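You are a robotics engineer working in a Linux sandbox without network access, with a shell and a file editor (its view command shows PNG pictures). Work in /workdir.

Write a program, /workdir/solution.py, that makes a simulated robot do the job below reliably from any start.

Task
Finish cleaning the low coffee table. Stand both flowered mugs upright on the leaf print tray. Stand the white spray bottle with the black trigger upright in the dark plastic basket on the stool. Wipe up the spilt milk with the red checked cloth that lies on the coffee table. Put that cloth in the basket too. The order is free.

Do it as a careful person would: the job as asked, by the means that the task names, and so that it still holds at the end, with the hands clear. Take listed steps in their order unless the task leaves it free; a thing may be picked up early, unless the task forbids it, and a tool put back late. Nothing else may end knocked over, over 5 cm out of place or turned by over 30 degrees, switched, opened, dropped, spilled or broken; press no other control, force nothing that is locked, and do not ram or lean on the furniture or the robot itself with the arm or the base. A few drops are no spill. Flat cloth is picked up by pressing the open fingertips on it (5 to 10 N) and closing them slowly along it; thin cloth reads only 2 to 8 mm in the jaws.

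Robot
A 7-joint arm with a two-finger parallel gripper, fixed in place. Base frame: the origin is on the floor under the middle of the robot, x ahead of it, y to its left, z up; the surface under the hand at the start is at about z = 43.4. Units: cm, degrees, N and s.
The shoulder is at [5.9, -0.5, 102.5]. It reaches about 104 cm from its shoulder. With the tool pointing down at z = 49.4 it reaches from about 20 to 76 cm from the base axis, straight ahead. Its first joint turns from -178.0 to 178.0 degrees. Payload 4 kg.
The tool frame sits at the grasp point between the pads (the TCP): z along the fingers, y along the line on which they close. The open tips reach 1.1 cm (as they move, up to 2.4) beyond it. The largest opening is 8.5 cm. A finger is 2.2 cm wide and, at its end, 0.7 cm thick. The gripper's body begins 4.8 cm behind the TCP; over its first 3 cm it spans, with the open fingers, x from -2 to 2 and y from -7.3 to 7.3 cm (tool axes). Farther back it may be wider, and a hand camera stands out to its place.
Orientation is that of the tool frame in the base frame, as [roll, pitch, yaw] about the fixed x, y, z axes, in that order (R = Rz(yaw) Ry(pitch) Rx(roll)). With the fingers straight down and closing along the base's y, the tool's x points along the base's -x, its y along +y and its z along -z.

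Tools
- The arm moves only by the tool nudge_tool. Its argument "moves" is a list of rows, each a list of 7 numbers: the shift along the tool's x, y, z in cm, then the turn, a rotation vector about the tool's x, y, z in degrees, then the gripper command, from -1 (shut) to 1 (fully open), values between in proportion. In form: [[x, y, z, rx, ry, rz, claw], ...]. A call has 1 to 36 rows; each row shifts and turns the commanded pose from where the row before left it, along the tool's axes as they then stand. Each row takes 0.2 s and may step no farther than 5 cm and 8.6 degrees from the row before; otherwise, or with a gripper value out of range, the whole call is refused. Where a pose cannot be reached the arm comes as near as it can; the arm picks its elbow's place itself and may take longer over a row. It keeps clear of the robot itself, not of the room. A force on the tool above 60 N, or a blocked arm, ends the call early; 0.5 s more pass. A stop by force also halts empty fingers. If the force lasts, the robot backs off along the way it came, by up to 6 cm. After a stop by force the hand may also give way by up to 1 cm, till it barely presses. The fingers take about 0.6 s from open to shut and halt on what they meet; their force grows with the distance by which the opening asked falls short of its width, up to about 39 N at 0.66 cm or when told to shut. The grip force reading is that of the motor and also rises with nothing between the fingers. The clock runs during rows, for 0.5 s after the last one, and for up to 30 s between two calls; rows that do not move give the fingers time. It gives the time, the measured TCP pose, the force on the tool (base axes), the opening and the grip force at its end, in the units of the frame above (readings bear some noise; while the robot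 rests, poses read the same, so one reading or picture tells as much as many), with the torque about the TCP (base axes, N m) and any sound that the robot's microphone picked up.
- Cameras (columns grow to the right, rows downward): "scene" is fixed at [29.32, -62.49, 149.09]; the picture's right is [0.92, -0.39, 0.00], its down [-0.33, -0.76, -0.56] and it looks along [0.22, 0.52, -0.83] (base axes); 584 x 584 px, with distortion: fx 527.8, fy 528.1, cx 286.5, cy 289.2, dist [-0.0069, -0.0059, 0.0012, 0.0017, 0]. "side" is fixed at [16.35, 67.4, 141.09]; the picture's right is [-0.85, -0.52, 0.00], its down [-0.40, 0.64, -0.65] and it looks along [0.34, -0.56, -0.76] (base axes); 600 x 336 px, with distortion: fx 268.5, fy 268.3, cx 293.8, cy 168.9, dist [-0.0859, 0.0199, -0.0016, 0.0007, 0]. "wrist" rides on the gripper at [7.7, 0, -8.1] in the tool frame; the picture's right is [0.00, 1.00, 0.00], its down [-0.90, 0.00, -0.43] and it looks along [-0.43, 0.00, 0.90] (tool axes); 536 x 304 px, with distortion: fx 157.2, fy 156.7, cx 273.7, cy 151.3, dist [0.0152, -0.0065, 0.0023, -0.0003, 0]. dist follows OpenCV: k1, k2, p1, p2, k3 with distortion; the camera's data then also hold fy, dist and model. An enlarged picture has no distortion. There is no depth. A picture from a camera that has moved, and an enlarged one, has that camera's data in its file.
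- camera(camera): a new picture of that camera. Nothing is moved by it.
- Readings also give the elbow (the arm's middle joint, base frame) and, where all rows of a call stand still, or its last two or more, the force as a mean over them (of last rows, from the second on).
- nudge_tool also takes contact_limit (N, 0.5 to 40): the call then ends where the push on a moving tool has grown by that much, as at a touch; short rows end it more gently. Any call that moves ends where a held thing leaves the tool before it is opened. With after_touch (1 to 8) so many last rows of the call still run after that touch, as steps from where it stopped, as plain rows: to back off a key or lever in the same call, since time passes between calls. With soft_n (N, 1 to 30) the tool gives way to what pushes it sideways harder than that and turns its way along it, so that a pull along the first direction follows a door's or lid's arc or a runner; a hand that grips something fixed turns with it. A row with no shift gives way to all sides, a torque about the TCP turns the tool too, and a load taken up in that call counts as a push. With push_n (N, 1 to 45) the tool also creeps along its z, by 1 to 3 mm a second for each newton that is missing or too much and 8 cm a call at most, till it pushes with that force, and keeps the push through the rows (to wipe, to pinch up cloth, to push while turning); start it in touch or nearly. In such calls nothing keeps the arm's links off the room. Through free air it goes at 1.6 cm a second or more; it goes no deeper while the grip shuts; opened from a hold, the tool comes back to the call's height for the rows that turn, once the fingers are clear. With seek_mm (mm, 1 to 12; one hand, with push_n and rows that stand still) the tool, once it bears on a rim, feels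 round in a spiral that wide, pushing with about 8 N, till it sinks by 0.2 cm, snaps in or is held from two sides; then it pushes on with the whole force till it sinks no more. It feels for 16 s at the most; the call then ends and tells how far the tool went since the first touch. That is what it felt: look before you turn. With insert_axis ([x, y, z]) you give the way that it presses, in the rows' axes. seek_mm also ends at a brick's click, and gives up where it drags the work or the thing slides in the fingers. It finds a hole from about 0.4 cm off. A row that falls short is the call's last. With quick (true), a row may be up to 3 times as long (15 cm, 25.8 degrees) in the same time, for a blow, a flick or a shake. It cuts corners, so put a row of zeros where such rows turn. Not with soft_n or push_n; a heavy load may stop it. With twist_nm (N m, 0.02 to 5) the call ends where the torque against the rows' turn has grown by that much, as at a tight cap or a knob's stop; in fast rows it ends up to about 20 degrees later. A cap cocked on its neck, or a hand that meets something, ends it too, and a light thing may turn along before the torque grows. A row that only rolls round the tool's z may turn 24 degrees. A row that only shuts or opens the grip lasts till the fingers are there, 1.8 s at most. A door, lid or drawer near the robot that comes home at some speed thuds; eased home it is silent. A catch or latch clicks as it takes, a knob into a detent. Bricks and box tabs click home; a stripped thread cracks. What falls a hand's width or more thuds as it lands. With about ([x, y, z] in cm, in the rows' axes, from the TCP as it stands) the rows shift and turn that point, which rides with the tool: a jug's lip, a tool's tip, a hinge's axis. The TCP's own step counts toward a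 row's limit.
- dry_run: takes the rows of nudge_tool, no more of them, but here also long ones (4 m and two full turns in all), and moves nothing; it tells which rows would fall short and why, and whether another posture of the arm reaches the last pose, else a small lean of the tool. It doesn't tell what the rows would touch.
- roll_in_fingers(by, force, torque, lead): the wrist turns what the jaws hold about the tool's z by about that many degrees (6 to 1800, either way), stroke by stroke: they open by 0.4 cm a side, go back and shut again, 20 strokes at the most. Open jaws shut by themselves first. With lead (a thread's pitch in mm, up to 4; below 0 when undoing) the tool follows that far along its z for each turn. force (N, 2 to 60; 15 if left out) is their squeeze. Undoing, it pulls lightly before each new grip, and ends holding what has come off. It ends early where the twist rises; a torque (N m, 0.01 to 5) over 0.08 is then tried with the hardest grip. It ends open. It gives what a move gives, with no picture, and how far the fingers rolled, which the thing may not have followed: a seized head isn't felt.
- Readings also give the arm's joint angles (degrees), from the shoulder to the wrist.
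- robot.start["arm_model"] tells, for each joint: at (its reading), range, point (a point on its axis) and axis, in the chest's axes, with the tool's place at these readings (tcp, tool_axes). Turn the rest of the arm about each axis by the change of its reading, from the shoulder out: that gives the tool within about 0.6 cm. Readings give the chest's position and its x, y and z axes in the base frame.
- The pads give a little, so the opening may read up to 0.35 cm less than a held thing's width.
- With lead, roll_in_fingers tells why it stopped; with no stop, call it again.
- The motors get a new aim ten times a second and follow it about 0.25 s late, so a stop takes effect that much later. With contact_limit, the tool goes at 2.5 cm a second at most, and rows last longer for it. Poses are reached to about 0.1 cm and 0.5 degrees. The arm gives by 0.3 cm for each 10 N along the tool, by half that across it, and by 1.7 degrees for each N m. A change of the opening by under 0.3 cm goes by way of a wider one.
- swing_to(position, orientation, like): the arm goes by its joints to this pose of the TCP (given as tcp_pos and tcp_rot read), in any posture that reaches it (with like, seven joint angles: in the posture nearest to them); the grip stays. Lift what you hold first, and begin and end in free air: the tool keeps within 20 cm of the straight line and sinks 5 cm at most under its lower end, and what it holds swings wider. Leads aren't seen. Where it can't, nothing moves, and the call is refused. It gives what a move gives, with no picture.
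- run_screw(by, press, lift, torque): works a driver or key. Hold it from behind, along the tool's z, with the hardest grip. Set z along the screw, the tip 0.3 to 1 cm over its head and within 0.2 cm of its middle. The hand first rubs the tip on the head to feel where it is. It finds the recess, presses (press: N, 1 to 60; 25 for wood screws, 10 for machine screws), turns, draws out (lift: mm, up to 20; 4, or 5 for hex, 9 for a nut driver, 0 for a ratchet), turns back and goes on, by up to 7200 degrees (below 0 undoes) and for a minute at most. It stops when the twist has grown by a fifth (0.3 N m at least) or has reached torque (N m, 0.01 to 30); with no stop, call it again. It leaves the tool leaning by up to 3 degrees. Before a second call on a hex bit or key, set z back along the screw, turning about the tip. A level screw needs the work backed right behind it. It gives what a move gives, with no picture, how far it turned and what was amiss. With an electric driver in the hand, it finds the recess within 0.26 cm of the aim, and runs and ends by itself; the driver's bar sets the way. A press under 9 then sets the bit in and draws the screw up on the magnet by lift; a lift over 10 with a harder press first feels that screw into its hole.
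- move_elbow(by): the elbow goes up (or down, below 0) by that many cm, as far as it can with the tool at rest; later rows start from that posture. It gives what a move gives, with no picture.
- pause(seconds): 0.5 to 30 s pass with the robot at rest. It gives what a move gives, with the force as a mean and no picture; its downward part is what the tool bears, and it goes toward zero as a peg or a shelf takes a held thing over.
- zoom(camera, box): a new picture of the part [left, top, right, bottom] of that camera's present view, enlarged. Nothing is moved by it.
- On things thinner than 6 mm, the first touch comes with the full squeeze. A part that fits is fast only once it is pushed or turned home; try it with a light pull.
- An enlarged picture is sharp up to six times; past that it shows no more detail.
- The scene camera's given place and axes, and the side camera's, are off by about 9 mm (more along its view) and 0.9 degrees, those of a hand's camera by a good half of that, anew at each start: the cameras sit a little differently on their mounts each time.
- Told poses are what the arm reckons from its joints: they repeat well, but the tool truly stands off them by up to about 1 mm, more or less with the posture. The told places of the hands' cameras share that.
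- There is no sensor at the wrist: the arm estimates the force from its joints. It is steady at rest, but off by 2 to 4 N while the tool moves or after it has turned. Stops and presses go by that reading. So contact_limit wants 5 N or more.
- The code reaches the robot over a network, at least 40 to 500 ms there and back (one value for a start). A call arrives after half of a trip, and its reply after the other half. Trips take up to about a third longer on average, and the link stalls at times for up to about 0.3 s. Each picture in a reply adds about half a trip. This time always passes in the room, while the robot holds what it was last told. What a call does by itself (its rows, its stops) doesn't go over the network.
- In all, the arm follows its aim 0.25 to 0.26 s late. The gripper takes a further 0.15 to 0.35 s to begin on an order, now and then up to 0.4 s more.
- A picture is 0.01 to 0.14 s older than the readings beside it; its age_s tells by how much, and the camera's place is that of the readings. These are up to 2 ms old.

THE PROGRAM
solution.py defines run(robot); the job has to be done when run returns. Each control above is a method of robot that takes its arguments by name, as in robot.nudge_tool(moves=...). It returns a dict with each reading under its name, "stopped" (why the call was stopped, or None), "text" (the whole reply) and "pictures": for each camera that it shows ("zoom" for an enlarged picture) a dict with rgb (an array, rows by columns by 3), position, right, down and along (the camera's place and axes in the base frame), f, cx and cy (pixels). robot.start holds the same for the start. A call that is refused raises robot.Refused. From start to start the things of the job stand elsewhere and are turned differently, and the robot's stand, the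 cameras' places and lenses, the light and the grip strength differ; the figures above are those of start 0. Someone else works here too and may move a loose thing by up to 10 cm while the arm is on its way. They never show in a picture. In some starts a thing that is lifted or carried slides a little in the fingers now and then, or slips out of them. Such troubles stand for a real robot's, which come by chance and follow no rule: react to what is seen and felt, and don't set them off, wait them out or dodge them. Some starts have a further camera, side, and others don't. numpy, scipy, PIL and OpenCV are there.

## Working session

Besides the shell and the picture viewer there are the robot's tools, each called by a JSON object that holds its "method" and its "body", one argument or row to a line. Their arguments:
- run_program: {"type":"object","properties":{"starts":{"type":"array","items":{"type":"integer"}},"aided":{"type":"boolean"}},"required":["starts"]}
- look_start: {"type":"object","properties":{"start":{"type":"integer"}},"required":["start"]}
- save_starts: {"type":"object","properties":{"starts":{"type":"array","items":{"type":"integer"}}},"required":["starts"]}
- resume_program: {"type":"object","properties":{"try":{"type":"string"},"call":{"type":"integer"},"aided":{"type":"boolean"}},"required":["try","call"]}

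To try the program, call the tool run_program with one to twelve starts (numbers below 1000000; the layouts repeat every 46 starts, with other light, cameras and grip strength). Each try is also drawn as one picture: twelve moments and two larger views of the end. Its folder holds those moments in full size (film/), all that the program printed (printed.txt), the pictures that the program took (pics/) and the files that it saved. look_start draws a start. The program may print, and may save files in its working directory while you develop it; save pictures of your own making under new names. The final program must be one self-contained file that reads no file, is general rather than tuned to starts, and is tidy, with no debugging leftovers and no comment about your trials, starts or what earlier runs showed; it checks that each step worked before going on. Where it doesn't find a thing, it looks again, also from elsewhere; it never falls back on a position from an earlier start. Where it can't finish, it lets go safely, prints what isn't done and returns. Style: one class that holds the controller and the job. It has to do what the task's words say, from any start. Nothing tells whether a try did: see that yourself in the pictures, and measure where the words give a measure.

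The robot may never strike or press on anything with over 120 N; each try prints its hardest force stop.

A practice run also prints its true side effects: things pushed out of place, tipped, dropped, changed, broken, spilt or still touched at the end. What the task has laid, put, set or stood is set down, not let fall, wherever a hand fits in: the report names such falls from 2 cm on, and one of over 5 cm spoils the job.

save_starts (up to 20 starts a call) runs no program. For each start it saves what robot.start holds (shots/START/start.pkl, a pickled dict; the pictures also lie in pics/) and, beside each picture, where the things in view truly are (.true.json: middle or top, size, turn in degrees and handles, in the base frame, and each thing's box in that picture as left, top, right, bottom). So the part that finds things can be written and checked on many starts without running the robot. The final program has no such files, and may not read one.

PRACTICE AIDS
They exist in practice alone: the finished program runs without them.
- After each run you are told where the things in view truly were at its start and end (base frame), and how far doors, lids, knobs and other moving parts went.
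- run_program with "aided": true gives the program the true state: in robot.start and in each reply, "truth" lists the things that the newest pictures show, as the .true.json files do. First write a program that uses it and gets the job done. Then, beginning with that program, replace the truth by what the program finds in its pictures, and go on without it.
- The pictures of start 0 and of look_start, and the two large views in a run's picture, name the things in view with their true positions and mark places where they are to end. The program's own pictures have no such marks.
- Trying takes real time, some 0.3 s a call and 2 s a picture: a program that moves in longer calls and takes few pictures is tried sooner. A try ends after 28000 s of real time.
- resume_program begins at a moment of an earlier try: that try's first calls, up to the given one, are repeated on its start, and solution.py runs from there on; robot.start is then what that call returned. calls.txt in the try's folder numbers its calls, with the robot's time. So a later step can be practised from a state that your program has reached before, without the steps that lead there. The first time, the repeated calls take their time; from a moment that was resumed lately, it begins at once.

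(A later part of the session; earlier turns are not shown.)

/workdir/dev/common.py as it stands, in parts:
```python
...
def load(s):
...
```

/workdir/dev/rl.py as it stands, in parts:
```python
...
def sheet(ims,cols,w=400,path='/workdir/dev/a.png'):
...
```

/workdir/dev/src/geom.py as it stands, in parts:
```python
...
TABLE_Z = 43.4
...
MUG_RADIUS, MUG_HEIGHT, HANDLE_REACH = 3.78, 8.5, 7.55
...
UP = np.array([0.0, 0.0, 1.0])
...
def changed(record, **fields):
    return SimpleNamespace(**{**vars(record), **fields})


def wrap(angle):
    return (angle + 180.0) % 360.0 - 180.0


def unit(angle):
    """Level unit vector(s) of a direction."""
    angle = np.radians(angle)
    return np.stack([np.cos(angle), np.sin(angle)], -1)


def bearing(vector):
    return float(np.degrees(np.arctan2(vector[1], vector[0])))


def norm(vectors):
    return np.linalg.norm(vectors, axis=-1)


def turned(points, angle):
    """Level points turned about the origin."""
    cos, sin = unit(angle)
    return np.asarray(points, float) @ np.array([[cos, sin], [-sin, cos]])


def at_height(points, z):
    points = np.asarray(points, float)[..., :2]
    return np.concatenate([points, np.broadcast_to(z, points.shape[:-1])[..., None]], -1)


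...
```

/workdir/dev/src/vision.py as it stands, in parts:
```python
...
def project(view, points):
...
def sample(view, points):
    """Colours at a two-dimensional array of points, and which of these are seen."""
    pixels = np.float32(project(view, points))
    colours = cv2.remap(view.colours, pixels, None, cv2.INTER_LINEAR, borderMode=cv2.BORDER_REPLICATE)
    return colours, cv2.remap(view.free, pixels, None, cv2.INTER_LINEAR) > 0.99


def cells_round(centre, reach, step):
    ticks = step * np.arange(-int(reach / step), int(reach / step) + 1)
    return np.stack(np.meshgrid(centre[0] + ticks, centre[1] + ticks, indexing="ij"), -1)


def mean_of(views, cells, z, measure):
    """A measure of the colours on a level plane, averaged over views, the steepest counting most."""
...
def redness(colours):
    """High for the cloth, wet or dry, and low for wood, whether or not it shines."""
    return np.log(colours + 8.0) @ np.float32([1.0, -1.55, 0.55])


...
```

View /workdir/dev/a.png

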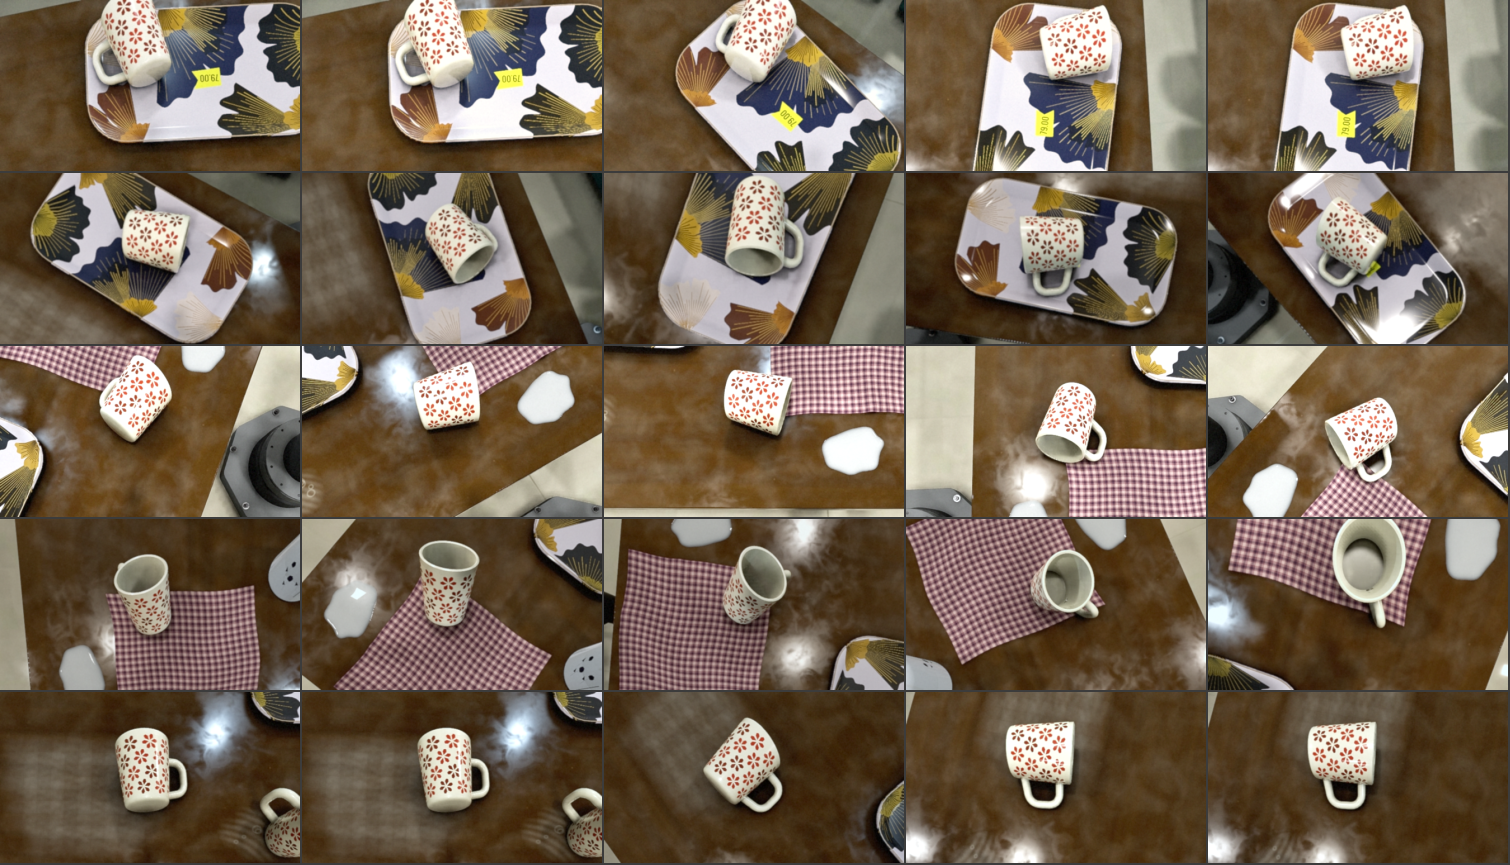

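```bash
cd /workdir/dev; cat > fv.py <<'E'
def glaze_and_flowers(view, point):
    """A view whose layers tell how much each pixel looks like a mug's plain glaze and like its flowered wall."""
    red, green, blue = np.moveaxis(view.colours, -1, 0)
    petal = redness(view.colours) > 0.2
    glaze = (green > 45) & (green > 0.9 * red) & (green > 1.02 * blue) & (green < 1.4 * blue)
    size = 0.4 * view.focal[0] / norm(view.eye - point)
    flowers = np.prod([(cv2.GaussianBlur(np.float32(mask), (0, 0), size) / share).clip(0, 1)
                       for mask, share in ((petal, 0.12), (glaze, 0.4))], 0)
    return changed(view, colours=np.dstack([cv2.GaussianBlur(np.float32(glaze), (0, 0), size / 2), flowers, np.log(green + 8)]))


def mug_fit(views, middles, tops):
    """How well mugs with these middles and axes cover the flowers and the glaze, and have a dark mouth in a bright rim."""
    across = np.cross(tops, (0.1, 0.2, 1.0))
    across /= norm(across)[:, None]
    normals = unit(np.arange(0, 360, 20)) @ np.stack([across, np.cross(tops, across)], 1)

    def ring(view, rise, radius):
        layers, seen = sample(view, (middles + (rise - MUG_HEIGHT / 2) * tops)[:, None] + radius * normals)
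        return (layers - (0.5, 0.4, 0.0)) * seen[..., None]

    total = 0.0
    for view in views:
        sights = (view.eye - middles) / norm(view.eye - middles)[:, None]
        facing, mouth = (normals * sights[:, None]).sum(2).clip(0), (tops * sights).sum(1)
        for rise in np.linspace(0.7, 7.8, 6):
            total += (ring(view, rise, 3.3 + 0.05 * rise)[..., 1] * facing).mean(1)
        total += (-mouth).clip(0) * ring(view, 0.0, 2.4)[..., 0].mean(1)
        inside, rim = ring(view, MUG_HEIGHT, 2.6), ring(view, MUG_HEIGHT, 3.55)
        total += mouth.clip(0) * (inside[..., 0] + 2 * (rim - inside)[..., 2].clip(-0.1, 0.3) - 0.2).mean(1)
    return total / len(views)


def find_fallen_mug(views, centre, reach, others):
    """The middle and the axis of a mug that lies or leans near a point, away from the other mugs."""
    views = [glaze_and_flowers(view, at_height(centre, TABLE_Z)) for view in views]
    cells = cells_round(centre, reach, 0.5)
    flowers = ndimage.uniform_filter(mean_of(views, cells, TABLE_Z + 6, lambda layers: layers[..., 1]), 11)
    for other in others:
        flowers[norm(cells - other.xy) < 5] = 0.0
    spot = at_height(cells.reshape(-1, 2)[flowers.argmax()], TABLE_Z + 4.2)
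    chance, found = np.random.default_rng(0), []
    for way in unit(np.arange(0, 360, 60)):
        best, spread = np.r_[spot, way, 0.4], np.array([1.8, 1.8, 0.7, 0.4, 0.4, 0.5])
        for _ in range(12):
            trials = best + spread * chance.normal(size=(200, 6))
            trials[:, 3:] /= norm(trials[:, 3:])[:, None]
            scores = mug_fit(views, trials[:, :3], trials[:, 3:])
            kept = trials[scores.argsort()[-20:]]
            best, spread = kept.mean(0), 0.4 * spread + 0.6 * kept.std(0)
        found.append(SimpleNamespace(middle=best[:3], axis=best[3:] / norm(best[3:]), score=scores.max()))
    return sorted(found, key=lambda mug: -mug.score)
E
cat > t3.py <<'E'
exec(open('rl.py').read());exec(open('fv.py').read())
import time
from multiprocessing import Pool
C=pickle.load(open('fallen.pkl','rb'));cv2.setNumThreads(1)
sel=eval(sys.argv[1])
def one(c):
    t=time.time();v=[(c['views']+[c['top']])[i] for i in sel];F=find_fallen_mug(v,c['centre'],10,[]);f=c['f'];g=F[0]
    opp=max([x.score for x in F if x.axis@g.axis<.5],default=0)
    return '%d:%d t%d sc %.2f margin %.3f err %.2f z %.2f ang %.0f  %.1fs'%(c['s'],c['k'],f.tilt,g.score,g.score-opp,norm((g.middle-f.middle)[:2]),(g.middle-f.middle)[2],np.degrees(np.arccos(g.axis@f.axis)),time.time()-t)
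with Pool(4) as p: print('\n'.join(p.map(one,C)))
sheet([glaze_and_flowers(v,c['f'].middle).colours*[255,255,0] for c in C[::5] for v in c['views'][1:4]],5,300)
E
nproc; python3 t3.py "[0,2,4]"
```

```text
2
2:0 t86 sc 0.86 margin 0.113 err 0.38 z -0.20 ang 3  2.5s
2:1 t86 sc 0.76 margin 0.065 err 0.62 z -0.32 ang 11  1.8s
2:3 t77 sc 0.76 margin 0.070 err 0.64 z -0.15 ang 7  1.7s
4:0 t86 sc 0.65 margin 0.082 err 0.33 z -0.54 ang 164  1.8s
4:2 t86 sc 0.44 margin 0.016 err 0.89 z -0.13 ang 4  2.3s
4:3 t86 sc 0.57 margin 0.040 err 0.67 z -0.13 ang 7  1.5s
6:1 t86 sc 0.82 margin 0.045 err 1.03 z -1.42 ang 6  2.1s
7:0 t103 sc 0.94 margin 0.134 err 0.36 z -0.26 ang 3  1.9s
7:1 t86 sc 0.77 margin 0.071 err 0.12 z -0.14 ang 6  1.6s
7:3 t29 sc 0.68 margin 0.231 err 0.51 z -0.44 ang 8  1.5s
8:1 t86 sc 0.54 margin 0.038 err 0.53 z -0.65 ang 8  1.8s
11:1 t86 sc 0.65 margin 0.035 err 0.22 z -0.64 ang 4  1.8s
12:1 t86 sc 0.78 margin 0.055 err 1.31 z -1.58 ang 2  1.7s
12:2 t86 sc 0.77 margin 0.064 err 0.52 z -0.06 ang 5  1.5s
15:0 t29 sc 0.82 margin 0.268 err 0.23 z -0.17 ang 3  2.0s
15:1 t28 sc 0.86 margin 0.306 err 0.28 z -0.40 ang 4  2.2s
15:2 t86 sc 0.82 margin 0.039 err 0.53 z -0.38 ang 3  1.8s
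15:3 t86 sc 0.83 margin 0.103 err 0.47 z 0.07 ang 5  1.3s
17:0 t86 sc 0.56 margin 0.077 err 0.37 z -0.07 ang 3  1.6s
18:1 t44 sc 0.60 margin 0.297 err 0.03 z -0.13 ang 4  1.2s
18:2 t86 sc 0.81 margin 0.055 err 1.09 z -1.50 ang 3  1.7s
18:3 t86 sc 0.90 margin 0.070 err 0.45 z -0.18 ang 7  0.9s
```

View /workdir/dev/a.png

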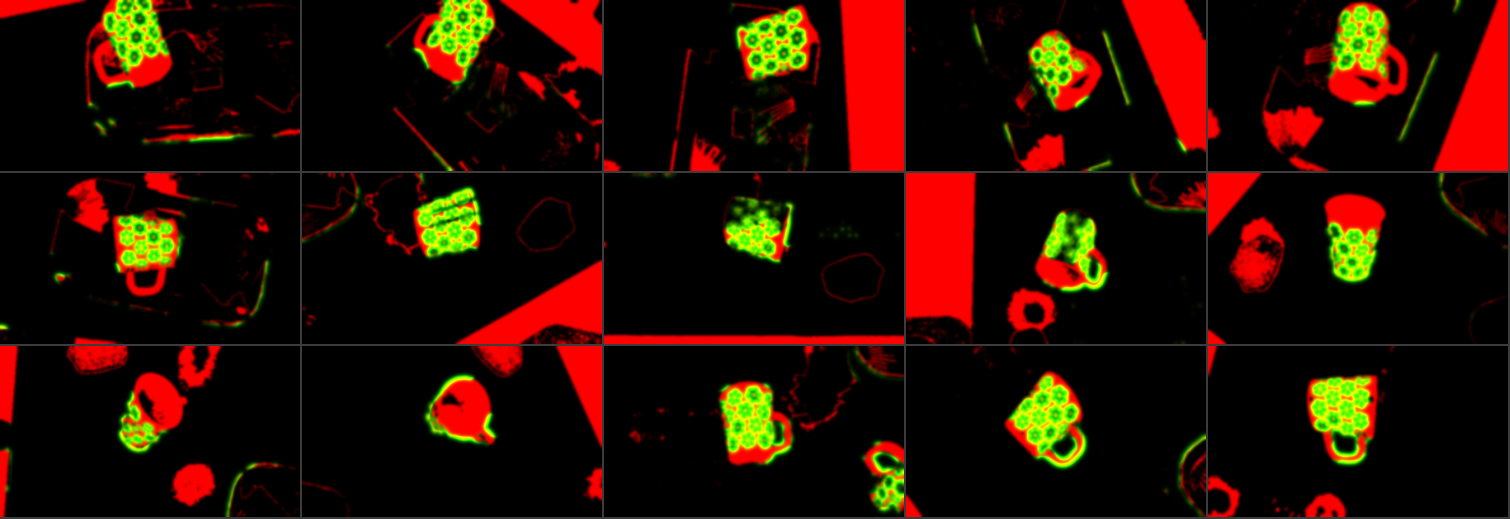

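```bash
cd /workdir/dev; cat > fv.py <<'E'
def glaze_and_flowers(view, point):
    """A view in three layers: how much a pixel looks like a mug's glaze, how much like
    its flowered wall, and how bright it is."""
    red, green, blue = np.moveaxis(view.colours, -1, 0)
    petal = redness(view.colours) > 0.2
    glaze = (green > 45) & (green > 0.9 * red) & (green < 1.4 * blue) & ((green > 1.02 * blue) | (green > 0.97 * green.max()))
    size = 0.4 * view.focal[0] / norm(view.eye - point)
    flowers = np.prod([(cv2.GaussianBlur(np.float32(mask), (0, 0), size) / share).clip(0, 1)
                       for mask, share in ((petal, 0.12), (glaze, 0.4))], 0)
    glaze = cv2.GaussianBlur(np.float32(glaze), (0, 0), size / 2)
    return changed(view, colours=np.dstack([glaze - 0.5, flowers - 0.4, np.log(green + 8)]))


def mug_fit(views, middles, tops):
    """How well mugs with these middles and axes fit the layered views: flowers on the wall, no glaze
    beside it, a plain foot, and a mouth that is darker than its rim."""
    total = 0.0
    for view in views:
        sights = (view.eye - middles) / norm(view.eye - middles)[:, None]
        across = np.cross(tops, sights)
        wall, mouth = norm(across), (tops * sights).sum(1)
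        circle = unit(np.arange(0, 360, 20))
        normals = circle @ np.stack([across, np.cross(across, tops)], 1) / wall[:, None, None]

        def ring(rise, radius):
            layers, seen = sample(view, (middles + (rise - MUG_HEIGHT / 2) * tops)[:, None] + radius * normals)
            return np.moveaxis(layers, -1, 0) * seen

        for rise in np.linspace(0.7, 7.8, 6):
            radius = 3.2 + 0.06 * rise
            edge = ring(rise, radius - 0.3)[0] - ring(rise, radius + 0.4)[0]
            total += wall * ((ring(rise, radius)[1] * circle[:, 1].clip(0)).mean(1) + E * edge[:, [0, 9]].mean(1))
        for facing, rise, radius, sense in ((mouth, MUG_HEIGHT, 3.55, 1), (-mouth, 0.0, 2.9, -1)):
            inside, rim = ring(rise, radius - 1.0), ring(rise, radius)
            total += facing.clip(0) * (rim[0] + K * sense * ((rim[2] - inside[2]).clip(-0.05, 0.3) - 0.06)).mean(1)
    return total / len(views)


def find_fallen_mug(views, centre, reach, others):
    """The middle and the axis of a mug that lies or leans near a point, away from the other mugs."""
    views = [glaze_and_flowers(view, at_height(centre, TABLE_Z)) for view in views]
    cells = cells_round(centre, reach, 0.5)
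    flowers = ndimage.uniform_filter(mean_of(views, cells, TABLE_Z + 6, lambda layers: layers[..., 1]), 11)
    for other in others:
        flowers[norm(cells - other.xy) < 5] = -1.0
    spot = at_height(cells.reshape(-1, 2)[flowers.argmax()], TABLE_Z + 4.2)
    chance, found = np.random.default_rng(0), []
    for way in unit(np.arange(0, 360, 45)):
        best, spread = np.r_[spot, way, 0.4], np.array([1.8, 1.8, 0.7, 0.3, 0.3, 0.5])
        for _ in range(14):
            trials = best + spread * chance.normal(size=(200, 6))
            trials[:, 2] = trials[:, 2].clip(TABLE_Z + 3.4)
            trials[:, 3:] /= norm(trials[:, 3:])[:, None]
            scores = mug_fit(views, trials[:, :3], trials[:, 3:])
            kept = trials[scores.argsort()[-20:]]
            best, spread = kept.mean(0), 0.4 * spread + 0.6 * kept.std(0)
        found.append(SimpleNamespace(middle=best[:3], axis=best[3:] / norm(best[3:]), score=scores.max()))
    return sorted(found, key=lambda mug: -mug.score)
E
sed -i 's/^sel=eval(sys.argv\[1\])/sel=eval(sys.argv[1]);E=float(sys.argv[2]);K=float(sys.argv[3])/; $d' t3.py; python3 t3.py "[0,2,4]" 0.1 3 > o1; python3 t3.py "[0,1,3,4]" 0.1 3 | cut -d' ' -f3- > o2; paste o1 o2
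```

```text
2:0 t86 sc 0.96 margin 0.215 err 0.54 z 0.37 ang 5  6.1s	sc 0.99 margin 0.173 err 0.48 z 0.26 ang 3  7.8s
2:1 t86 sc 0.95 margin 0.180 err 0.64 z 0.50 ang 8  5.4s	sc 1.08 margin 0.255 err 0.66 z 0.50 ang 9  8.4s
2:3 t77 sc 1.01 margin 0.258 err 0.09 z 0.21 ang 2  6.1s	sc 1.04 margin 0.233 err 0.43 z -0.85 ang 6  7.2s
4:0 t86 sc 0.82 margin 0.035 err 0.23 z 0.25 ang 163  5.3s	sc 0.78 margin 0.017 err 0.22 z 0.24 ang 164  8.2s
4:2 t86 sc 0.61 margin 0.087 err 0.89 z 0.81 ang 10  6.0s	sc 0.73 margin 0.127 err 0.76 z 0.20 ang 6  8.1s
4:3 t86 sc 0.79 margin 0.112 err 0.33 z 0.02 ang 1  5.3s	sc 0.75 margin 0.046 err 0.74 z 0.05 ang 10  8.0s
6:1 t86 sc 1.06 margin 0.201 err 0.68 z 0.20 ang 2  6.1s	sc 1.07 margin 0.168 err 0.79 z 0.48 ang 6  7.4s
7:0 t103 sc 1.17 margin 0.262 err 0.37 z -0.29 ang 1  5.5s	sc 1.20 margin 0.269 err 0.33 z -0.27 ang 1  8.6s
7:1 t86 sc 1.16 margin 0.263 err 0.22 z -0.01 ang 4  5.4s	sc 1.11 margin 0.231 err 0.16 z 0.30 ang 2  8.6s
7:3 t29 sc 1.18 margin 0.773 err 0.29 z -0.15 ang 5  6.0s	sc 1.18 margin 0.696 err 0.31 z -0.11 ang 5  7.5s
8:1 t86 sc 1.14 margin 0.173 err 0.55 z -0.15 ang 9  5.1s	sc 1.12 margin 0.141 err 0.11 z 0.04 ang 2  7.4s
11:1 t86 sc 0.85 margin 0.065 err 0.62 z 0.17 ang 6  5.1s	sc 0.82 margin 0.022 err 0.47 z 0.06 ang 176  7.2s
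12:1 t86 sc 0.97 margin 0.134 err 0.76 z 0.31 ang 1  5.4s	sc 0.99 margin 0.097 err 0.70 z 0.36 ang 1  8.2s
12:2 t86 sc 0.94 margin 0.093 err 1.16 z 0.13 ang 2  5.2s	sc 0.94 margin 0.054 err 0.89 z 0.40 ang 9  8.0s
15:0 t29 sc 1.21 margin 0.678 err 0.12 z -0.15 ang 2  6.0s	sc 1.13 margin 0.661 err 0.24 z -0.30 ang 3  7.6s
15:1 t28 sc 1.28 margin 0.896 err 0.22 z -0.37 ang 5  6.4s	sc 1.29 margin 0.841 err 0.22 z -0.42 ang 5  8.1s
15:2 t86 sc 0.99 margin 0.160 err 0.76 z 0.16 ang 2  4.5s	sc 1.05 margin 0.133 err 0.76 z 0.17 ang 2  5.6s
15:3 t86 sc 1.02 margin 0.204 err 0.45 z -0.01 ang 7  4.5s	sc 1.05 margin 0.254 err 0.02 z -0.04 ang 0  5.5s
17:0 t86 sc 0.71 margin 0.083 err 0.24 z 0.14 ang 1  4.9s	sc 0.71 margin 0.105 err 1.26 z 0.63 ang 12  5.3s
18:1 t44 sc 1.20 margin 0.985 err 0.18 z -0.01 ang 2  3.8s	sc 1.22 margin 0.916 err 0.21 z 0.04 ang 2  5.1s
18:2 t86 sc 1.03 margin 0.096 err 0.78 z 0.14 ang 3  4.8s	sc 1.05 margin 0.055 err 0.67 z 0.20 ang 5  6.0s
18:3 t86 sc 1.20 margin 0.307 err 0.28 z 0.07 ang 1  3.8s	sc 1.15 margin 0.188 err 0.03 z 0.04 ang 1  4.4s
```

```bash
cd /workdir/dev; cat > t4.py <<'E'
exec(open('rl.py').read());exec(open('fv.py').read())
C=pickle.load(open('fallen.pkl','rb'));ims=[]
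for c in C:
    if (c['s'],c['k']) in((4,0),(11,1),(17,0)):
        for v in [c['views'][i] for i in (0,2,4)]:
            f=c['f'];p=project(v,f.middle).astype(int);r=int(8*v.focal[0]/norm(v.eye-f.middle))
            L=glaze_and_flowers(v,f.middle).colours;a=255*(v.colours.clip(0,255)/255)**.75;b=np.ascontiguousarray((L+[.5,.4,0])*[255,255,0])
            u=np.cross(f.axis,UP);u/=norm(u);N=unit(np.arange(0,360,10))@np.array([u,np.cross(u,f.axis)])
            for rise,rad in((8.5,3.55),(0,2.9)):
                for q in project(v,f.middle+(rise-4.25)*f.axis+rad*N): cv2.circle(a,tuple(np.int32(q.round())),0,(0,0,255));cv2.circle(b,tuple(np.int32(q.round())),0,(0,0,255))
            ims+=[cv2.getRectSubPix(np.uint8(x),(2*r,2*r),tuple(map(float,p))) for x in(a,b)]
sheet(ims,6,240)
E
python3 t4.py
```

```text
(no output)
```

View /workdir/dev/a.png

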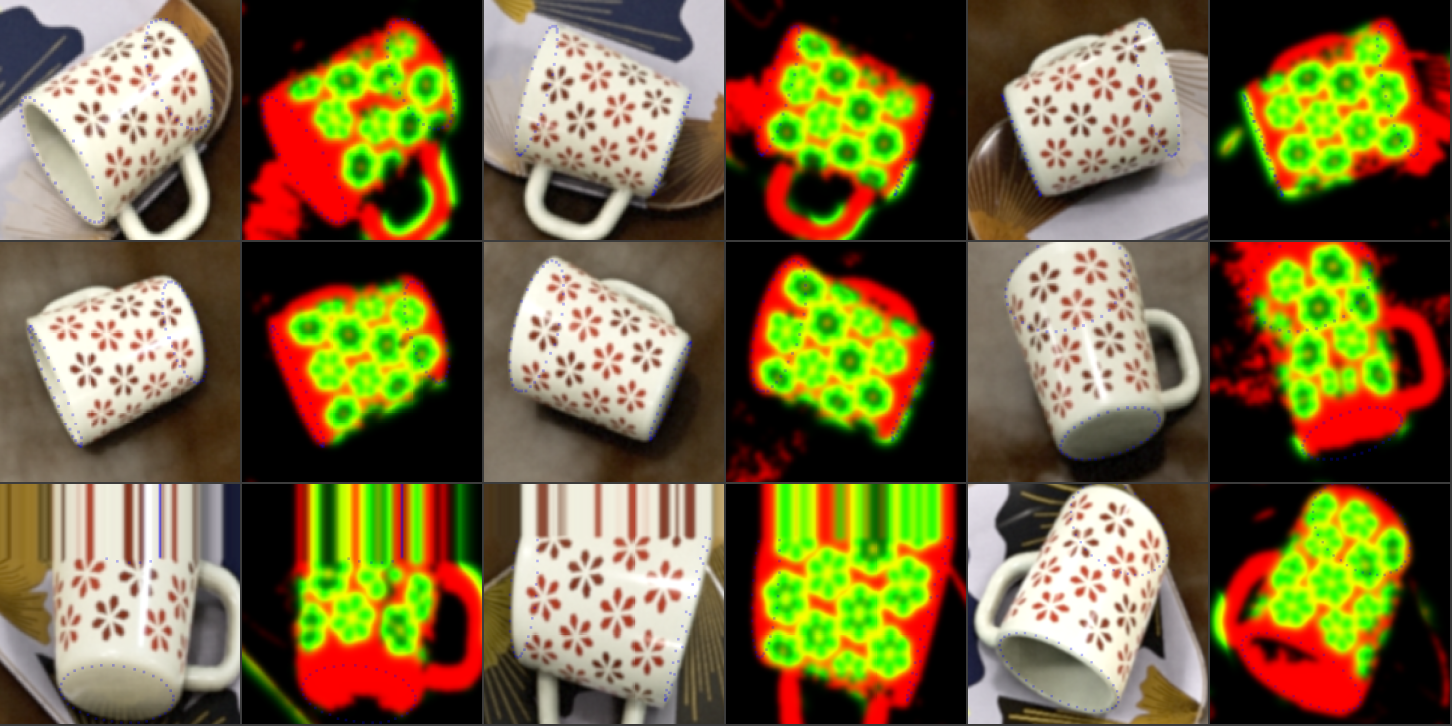

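```bash
cd /workdir/dev; python3 - <<'E'
s=open('fv.py').read()
s=s.replace("np.linspace(0.7, 7.8, 6)","np.linspace(0.8, 7.4, 6)")
s=s.replace("""((mouth, MUG_HEIGHT, 3.55, 1), (-mouth, 0.0, 2.9, -1)):
            inside, rim = ring(rise, radius - 1.0), ring(rise, radius)
            total += facing.clip(0) * (rim[0] + K * sense * ((rim[2] - inside[2]).clip(-0.05, 0.3) - 0.06)).mean(1)""",
"""((mouth, MUG_HEIGHT, 3.5, 1), (-mouth, 0.0, 2.9, -1)):
            inside, rim, outside = (ring(rise, radius + out)[..., 9:] for out in (-1.0, 0.0, 1.0))
            ridge = (rim[2] - inside[2]).clip(-0.1, 0.2)
            total += facing.clip(0) * (inside[0] + O * (rim[0] - outside[0]) + K * sense * ridge).mean(1)""")
open('fv.py','w').write(s)
s=open('t3.py').read()
s=s.replace("K=float(sys.argv[3])","K=float(sys.argv[3]);O=float(sys.argv[4])").replace("err %.2f z","al %.1f lat %.1f z").replace("norm((g.middle-f.middle)[:2])","*turned((g.middle-f.middle)[:2],-bearing(f.axis))").replace("ang %.0f  %.1fs","ang %.0f yaw %.0f").replace("time.time()-t)","wrap(bearing(g.axis)-bearing(f.axis)))").replace("Pool(4)","Pool(2)").replace("margin %.3f","m %.2f")
open('t3.py','w').write(s)
E
python3 t3.py "[0,2,4]" 0.1 4 0.4 > o1; python3 t3.py "[0,2,4,5]" 0.15 4 0.4 | cut -d' ' -f3- > o2; paste o1 o2
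```

```text
2:0 t86 sc 1.32 m 0.43 al 0.6 lat 0.5 z -0.01 ang 20 yaw 11	sc 1.10 m 0.44 al 0.7 lat 0.5 z -0.09 ang 21 yaw 12
2:1 t86 sc 1.13 m 0.12 al 0.0 lat 0.3 z 0.39 ang 3 yaw 2	sc 0.87 m 0.12 al 0.1 lat 0.4 z 0.36 ang 18 yaw 6
2:3 t77 sc 1.28 m 0.31 al -0.3 lat 0.4 z -0.64 ang 12 yaw -6	sc 0.93 m 0.19 al -0.3 lat 0.5 z -0.70 ang 12 yaw -6
4:0 t86 sc 0.96 m 0.02 al 0.1 lat 0.3 z -0.09 ang 3 yaw -1	sc 0.74 m 0.04 al -0.5 lat 1.4 z -0.28 ang 73 yaw 47
4:2 t86 sc 0.80 m 0.07 al 0.5 lat -0.1 z 0.11 ang 136 yaw -167	sc 0.71 m 0.12 al 0.5 lat 0.0 z 0.11 ang 125 yaw -168
4:3 t86 sc 1.06 m 0.22 al 0.2 lat 0.3 z 0.00 ang 3 yaw 3	sc 0.79 m 0.21 al 0.2 lat 0.3 z 0.01 ang 3 yaw 3
6:1 t86 sc 1.38 m 0.38 al 0.5 lat 0.3 z 0.13 ang 18 yaw 4	sc 1.22 m 0.40 al 0.4 lat 0.3 z 0.11 ang 18 yaw 3
7:0 t103 sc 1.52 m 0.44 al 0.3 lat -0.0 z -0.16 ang 3 yaw 1	sc 1.28 m 0.44 al 0.3 lat 0.1 z -0.89 ang 21 yaw -1
7:1 t86 sc 1.41 m 0.27 al -0.4 lat -0.2 z -0.01 ang 11 yaw -2	sc 1.05 m 0.19 al -0.3 lat -0.2 z -0.00 ang 11 yaw -1
7:3 t29 sc 1.64 m 0.87 al 0.4 lat 0.3 z -0.37 ang 9 yaw -15	sc 1.66 m 0.97 al 0.3 lat 0.2 z -0.25 ang 8 yaw -13
8:1 t86 sc 1.29 m 0.17 al 0.1 lat 0.1 z 0.21 ang 3 yaw 2	sc 1.10 m 0.20 al 0.2 lat 0.1 z 0.25 ang 3 yaw 1
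11:1 t86 sc 1.17 m 0.17 al 0.2 lat -0.1 z 0.56 ang 36 yaw -15	sc 0.95 m 0.08 al 0.2 lat -0.1 z 0.58 ang 37 yaw -15
12:1 t86 sc 1.31 m 0.33 al 0.4 lat 0.2 z 0.12 ang 35 yaw 16	sc 1.11 m 0.23 al 0.4 lat 0.1 z 0.34 ang 28 yaw 12
12:2 t86 sc 1.22 m 0.15 al 0.2 lat 0.2 z 0.16 ang 2 yaw 1	sc 1.02 m 0.10 al 0.2 lat 0.3 z 0.16 ang 2 yaw 1
15:0 t29 sc 1.64 m 0.97 al 0.2 lat 0.1 z -0.29 ang 3 yaw -4	sc 1.49 m 0.84 al 0.1 lat 0.1 z -0.20 ang 3 yaw -4
15:1 t28 sc 1.63 m 0.88 al 0.3 lat -0.1 z -0.76 ang 5 yaw 7	sc 1.55 m 0.91 al 0.5 lat 0.3 z -0.93 ang 10 yaw -9
15:2 t86 sc 1.34 m 0.37 al 0.5 lat -0.1 z -0.01 ang 25 yaw -1	sc 1.16 m 0.41 al 0.6 lat -0.2 z -0.01 ang 26 yaw -1
15:3 t86 sc 1.29 m 0.29 al 0.1 lat 0.0 z 0.01 ang 2 yaw 0	sc 0.96 m 0.23 al 0.2 lat 0.0 z 0.02 ang 2 yaw 0
17:0 t86 sc 0.90 m 0.12 al 0.1 lat -0.2 z -0.02 ang 1 yaw -1	sc 0.70 m 0.18 al 0.0 lat -0.2 z -0.17 ang 43 yaw 2
18:1 t44 sc 1.60 m 0.91 al -0.1 lat 0.1 z 0.01 ang 4 yaw -4	sc 1.42 m 0.80 al -0.2 lat 0.1 z -0.03 ang 4 yaw -4
18:2 t86 sc 1.20 m 0.15 al 0.6 lat -0.0 z 0.03 ang 1 yaw 0	sc 1.11 m 0.18 al 0.2 lat 0.1 z 0.11 ang 42 yaw 13
18:3 t86 sc 1.49 m 0.28 al -0.5 lat 0.2 z -0.39 ang 12 yaw -7	sc 1.12 m 0.22 al -0.5 lat 0.3 z -0.39 ang 10 yaw -5
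```

```bash
cd /workdir/dev; python3 - <<'E'
s=open('fv.py').read()
i=s.index("def mug_fit");j=s.index("def find_fallen_mug")
s=s[:i]+'''def mug_fit(view, middles, tops):
    """How well mugs with these middles and axes fit a layered view: by their flowered wall
    and plain ends, and by the bright lip that tells the mouth from the foot."""
    sights = (view.eye - middles) / norm(view.eye - middles)[:, None]
    across, circle = np.cross(tops, sights), unit(np.arange(0, 360, 20))
    wall, mouth = norm(across), (tops * sights).sum(1)
    normals = circle @ np.stack([across, np.cross(across, tops)], 1) / wall[:, None, None]

    def ring(rise, radius):
        layers, seen = sample(view, (middles + (rise - MUG_HEIGHT / 2) * tops)[:, None] + radius * normals)
        return np.moveaxis(layers, -1, 0) * seen

    body = lip = 0.0
    for rise in np.linspace(0.8, 7.4, 6):
        radius = 3.2 + 0.06 * rise
        edge = ring(rise, radius - 0.3)[0] - ring(rise, radius + 0.4)[0]
        body += wall * ((ring(rise, radius)[1] * circle[:, 1].clip(0)).mean(1) + E * edge[:, [0, 9]].mean(1))
    for sense, rise, radius in ((1, MUG_HEIGHT, 3.5), (-1, 0.0, 3.0)):
        glaze, flowers, shade = np.stack([ring(rise, radius - inward) for inward in (1.6, 1.2, 0.8, 0.4, 0.0, -0.4)], 1)
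        facing = (sense * mouth).clip(0)
        body += O * facing * (glaze - flowers - 0.4)[:5].mean((0, 2))
        lip += sense * facing * ((shade[3:].max(0) - shade[:3].min(0))[:, 10:].clip(-0.1, 0.2).mean(1) - 0.05)
    return body, lip


'''+s[j:]
s=s.replace("""            scores = mug_fit(views, trials[:, :3], trials[:, 3:])
            kept = trials[scores.argsort()[-20:]]
""","""            body, lip = np.mean([mug_fit(view, trials[:, :3], trials[:, 3:]) for view in views], 0)
            kept = trials[body.argsort()[-20:]]
""").replace("score=scores.max()","score=body.max() + K * lip.mean()")
open('fv.py','w').write(s)
E
python3 t3.py "[0,2,4]" 0.15 4 1.0 > o1; python3 t3.py "[0,1,3,4]" 0.15 4 1.0 | cut -d' ' -f3- > o2; paste o1 o2
```

```text
2:0 t86 sc 1.23 m 0.39 al 0.3 lat 0.3 z 0.29 ang 2 yaw 1	sc 1.28 m 0.30 al 0.3 lat 0.2 z 0.27 ang 2 yaw 1
2:1 t86 sc 1.19 m 0.20 al 0.4 lat 0.4 z 0.14 ang 5 yaw -2	sc 1.19 m 0.19 al 0.3 lat 0.4 z 0.03 ang 3 yaw -1
2:3 t77 sc 1.19 m 0.36 al 0.2 lat 0.1 z 0.29 ang 2 yaw 2	sc 1.05 m 0.28 al 0.2 lat 0.1 z -0.03 ang 5 yaw 5
4:0 t86 sc 1.06 m 0.08 al 0.5 lat 0.1 z 0.15 ang 6 yaw -3	sc 1.05 m 0.14 al 0.6 lat 0.1 z 0.14 ang 5 yaw -2
4:2 t86 sc 0.85 m 0.24 al -0.0 lat 0.1 z 0.11 ang 7 yaw 5	sc 0.86 m 0.13 al 0.1 lat 0.1 z 0.10 ang 6 yaw 5
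4:3 t86 sc 1.08 m 0.30 al 0.2 lat 0.3 z -0.07 ang 3 yaw 3	sc 1.02 m 0.26 al 0.2 lat 0.3 z -0.03 ang 1 yaw 0
6:1 t86 sc 1.38 m 0.35 al 0.4 lat 0.3 z -0.01 ang 3 yaw 3	sc 1.46 m 0.37 al 0.0 lat 0.3 z 0.25 ang 3 yaw 1
7:0 t103 sc 1.37 m 0.40 al 0.4 lat -0.0 z -0.22 ang 2 yaw 2	sc 1.32 m 0.28 al 0.5 lat -0.3 z 0.25 ang 7 yaw -4
7:1 t86 sc 1.19 m 0.30 al 0.3 lat -0.2 z 0.28 ang 3 yaw 2	sc 1.27 m 0.30 al 0.3 lat -0.2 z 0.34 ang 2 yaw 1
7:3 t29 sc 1.20 m 1.06 al 0.3 lat 0.2 z -0.13 ang 5 yaw -10	sc 1.25 m 0.97 al 0.4 lat 0.2 z -0.26 ang 6 yaw -12
8:1 t86 sc 1.33 m 0.25 al 0.5 lat 0.2 z 0.14 ang 5 yaw -4	sc 1.27 m 0.14 al 0.5 lat 0.2 z 0.04 ang 5 yaw -1
11:1 t86 sc 1.12 m 0.19 al 0.2 lat -0.3 z 0.00 ang 1 yaw 1	sc 1.18 m 0.32 al 0.1 lat -0.3 z 0.01 ang 2 yaw -1
12:1 t86 sc 1.31 m 0.30 al 0.5 lat 0.2 z 0.10 ang 3 yaw 0	sc 1.42 m 0.29 al 0.4 lat 0.2 z 0.07 ang 1 yaw 1
12:2 t86 sc 1.26 m 0.23 al 0.3 lat 0.3 z 0.13 ang 0 yaw 0	sc 1.27 m 0.34 al 0.2 lat 0.2 z 0.00 ang 1 yaw 0
15:0 t29 sc 1.25 m 0.98 al 0.3 lat 0.1 z -0.16 ang 3 yaw -6	sc 1.07 m 0.83 al -0.2 lat 0.0 z -0.64 ang 3 yaw -5
15:1 t28 sc 1.23 m 1.00 al 0.1 lat -0.1 z -0.12 ang 3 yaw 7	sc 1.31 m 1.00 al -0.0 lat -0.0 z 0.06 ang 4 yaw 6
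15:2 t86 sc 1.27 m 0.28 al 0.4 lat -0.3 z 0.02 ang 3 yaw -3	sc 1.41 m 0.27 al 0.4 lat -0.3 z 0.05 ang 2 yaw -2
15:3 t86 sc 1.26 m 0.30 al 0.2 lat 0.0 z -0.04 ang 1 yaw 1	sc 1.18 m 0.19 al 0.3 lat 0.0 z -0.02 ang 1 yaw -0
17:0 t86 sc 0.99 m 0.37 al 0.2 lat -0.1 z -0.20 ang 4 yaw 2	sc 0.84 m 0.06 al 0.5 lat -0.3 z 0.15 ang 2 yaw -1
18:1 t44 sc 1.01 m 1.11 al 0.1 lat 0.2 z 0.28 ang 3 yaw -3	sc 1.11 m 1.09 al -0.1 lat 0.1 z 0.19 ang 1 yaw -2
18:2 t86 sc 1.32 m 0.18 al 0.7 lat -0.0 z -0.00 ang 5 yaw -2	sc 1.39 m 0.22 al 0.7 lat -0.0 z 0.00 ang 5 yaw -2
18:3 t86 sc 1.29 m 0.43 al 0.1 lat 0.0 z 0.12 ang 2 yaw -1	sc 1.21 m 0.19 al 0.3 lat -0.0 z 0.15 ang 1 yaw 0
```

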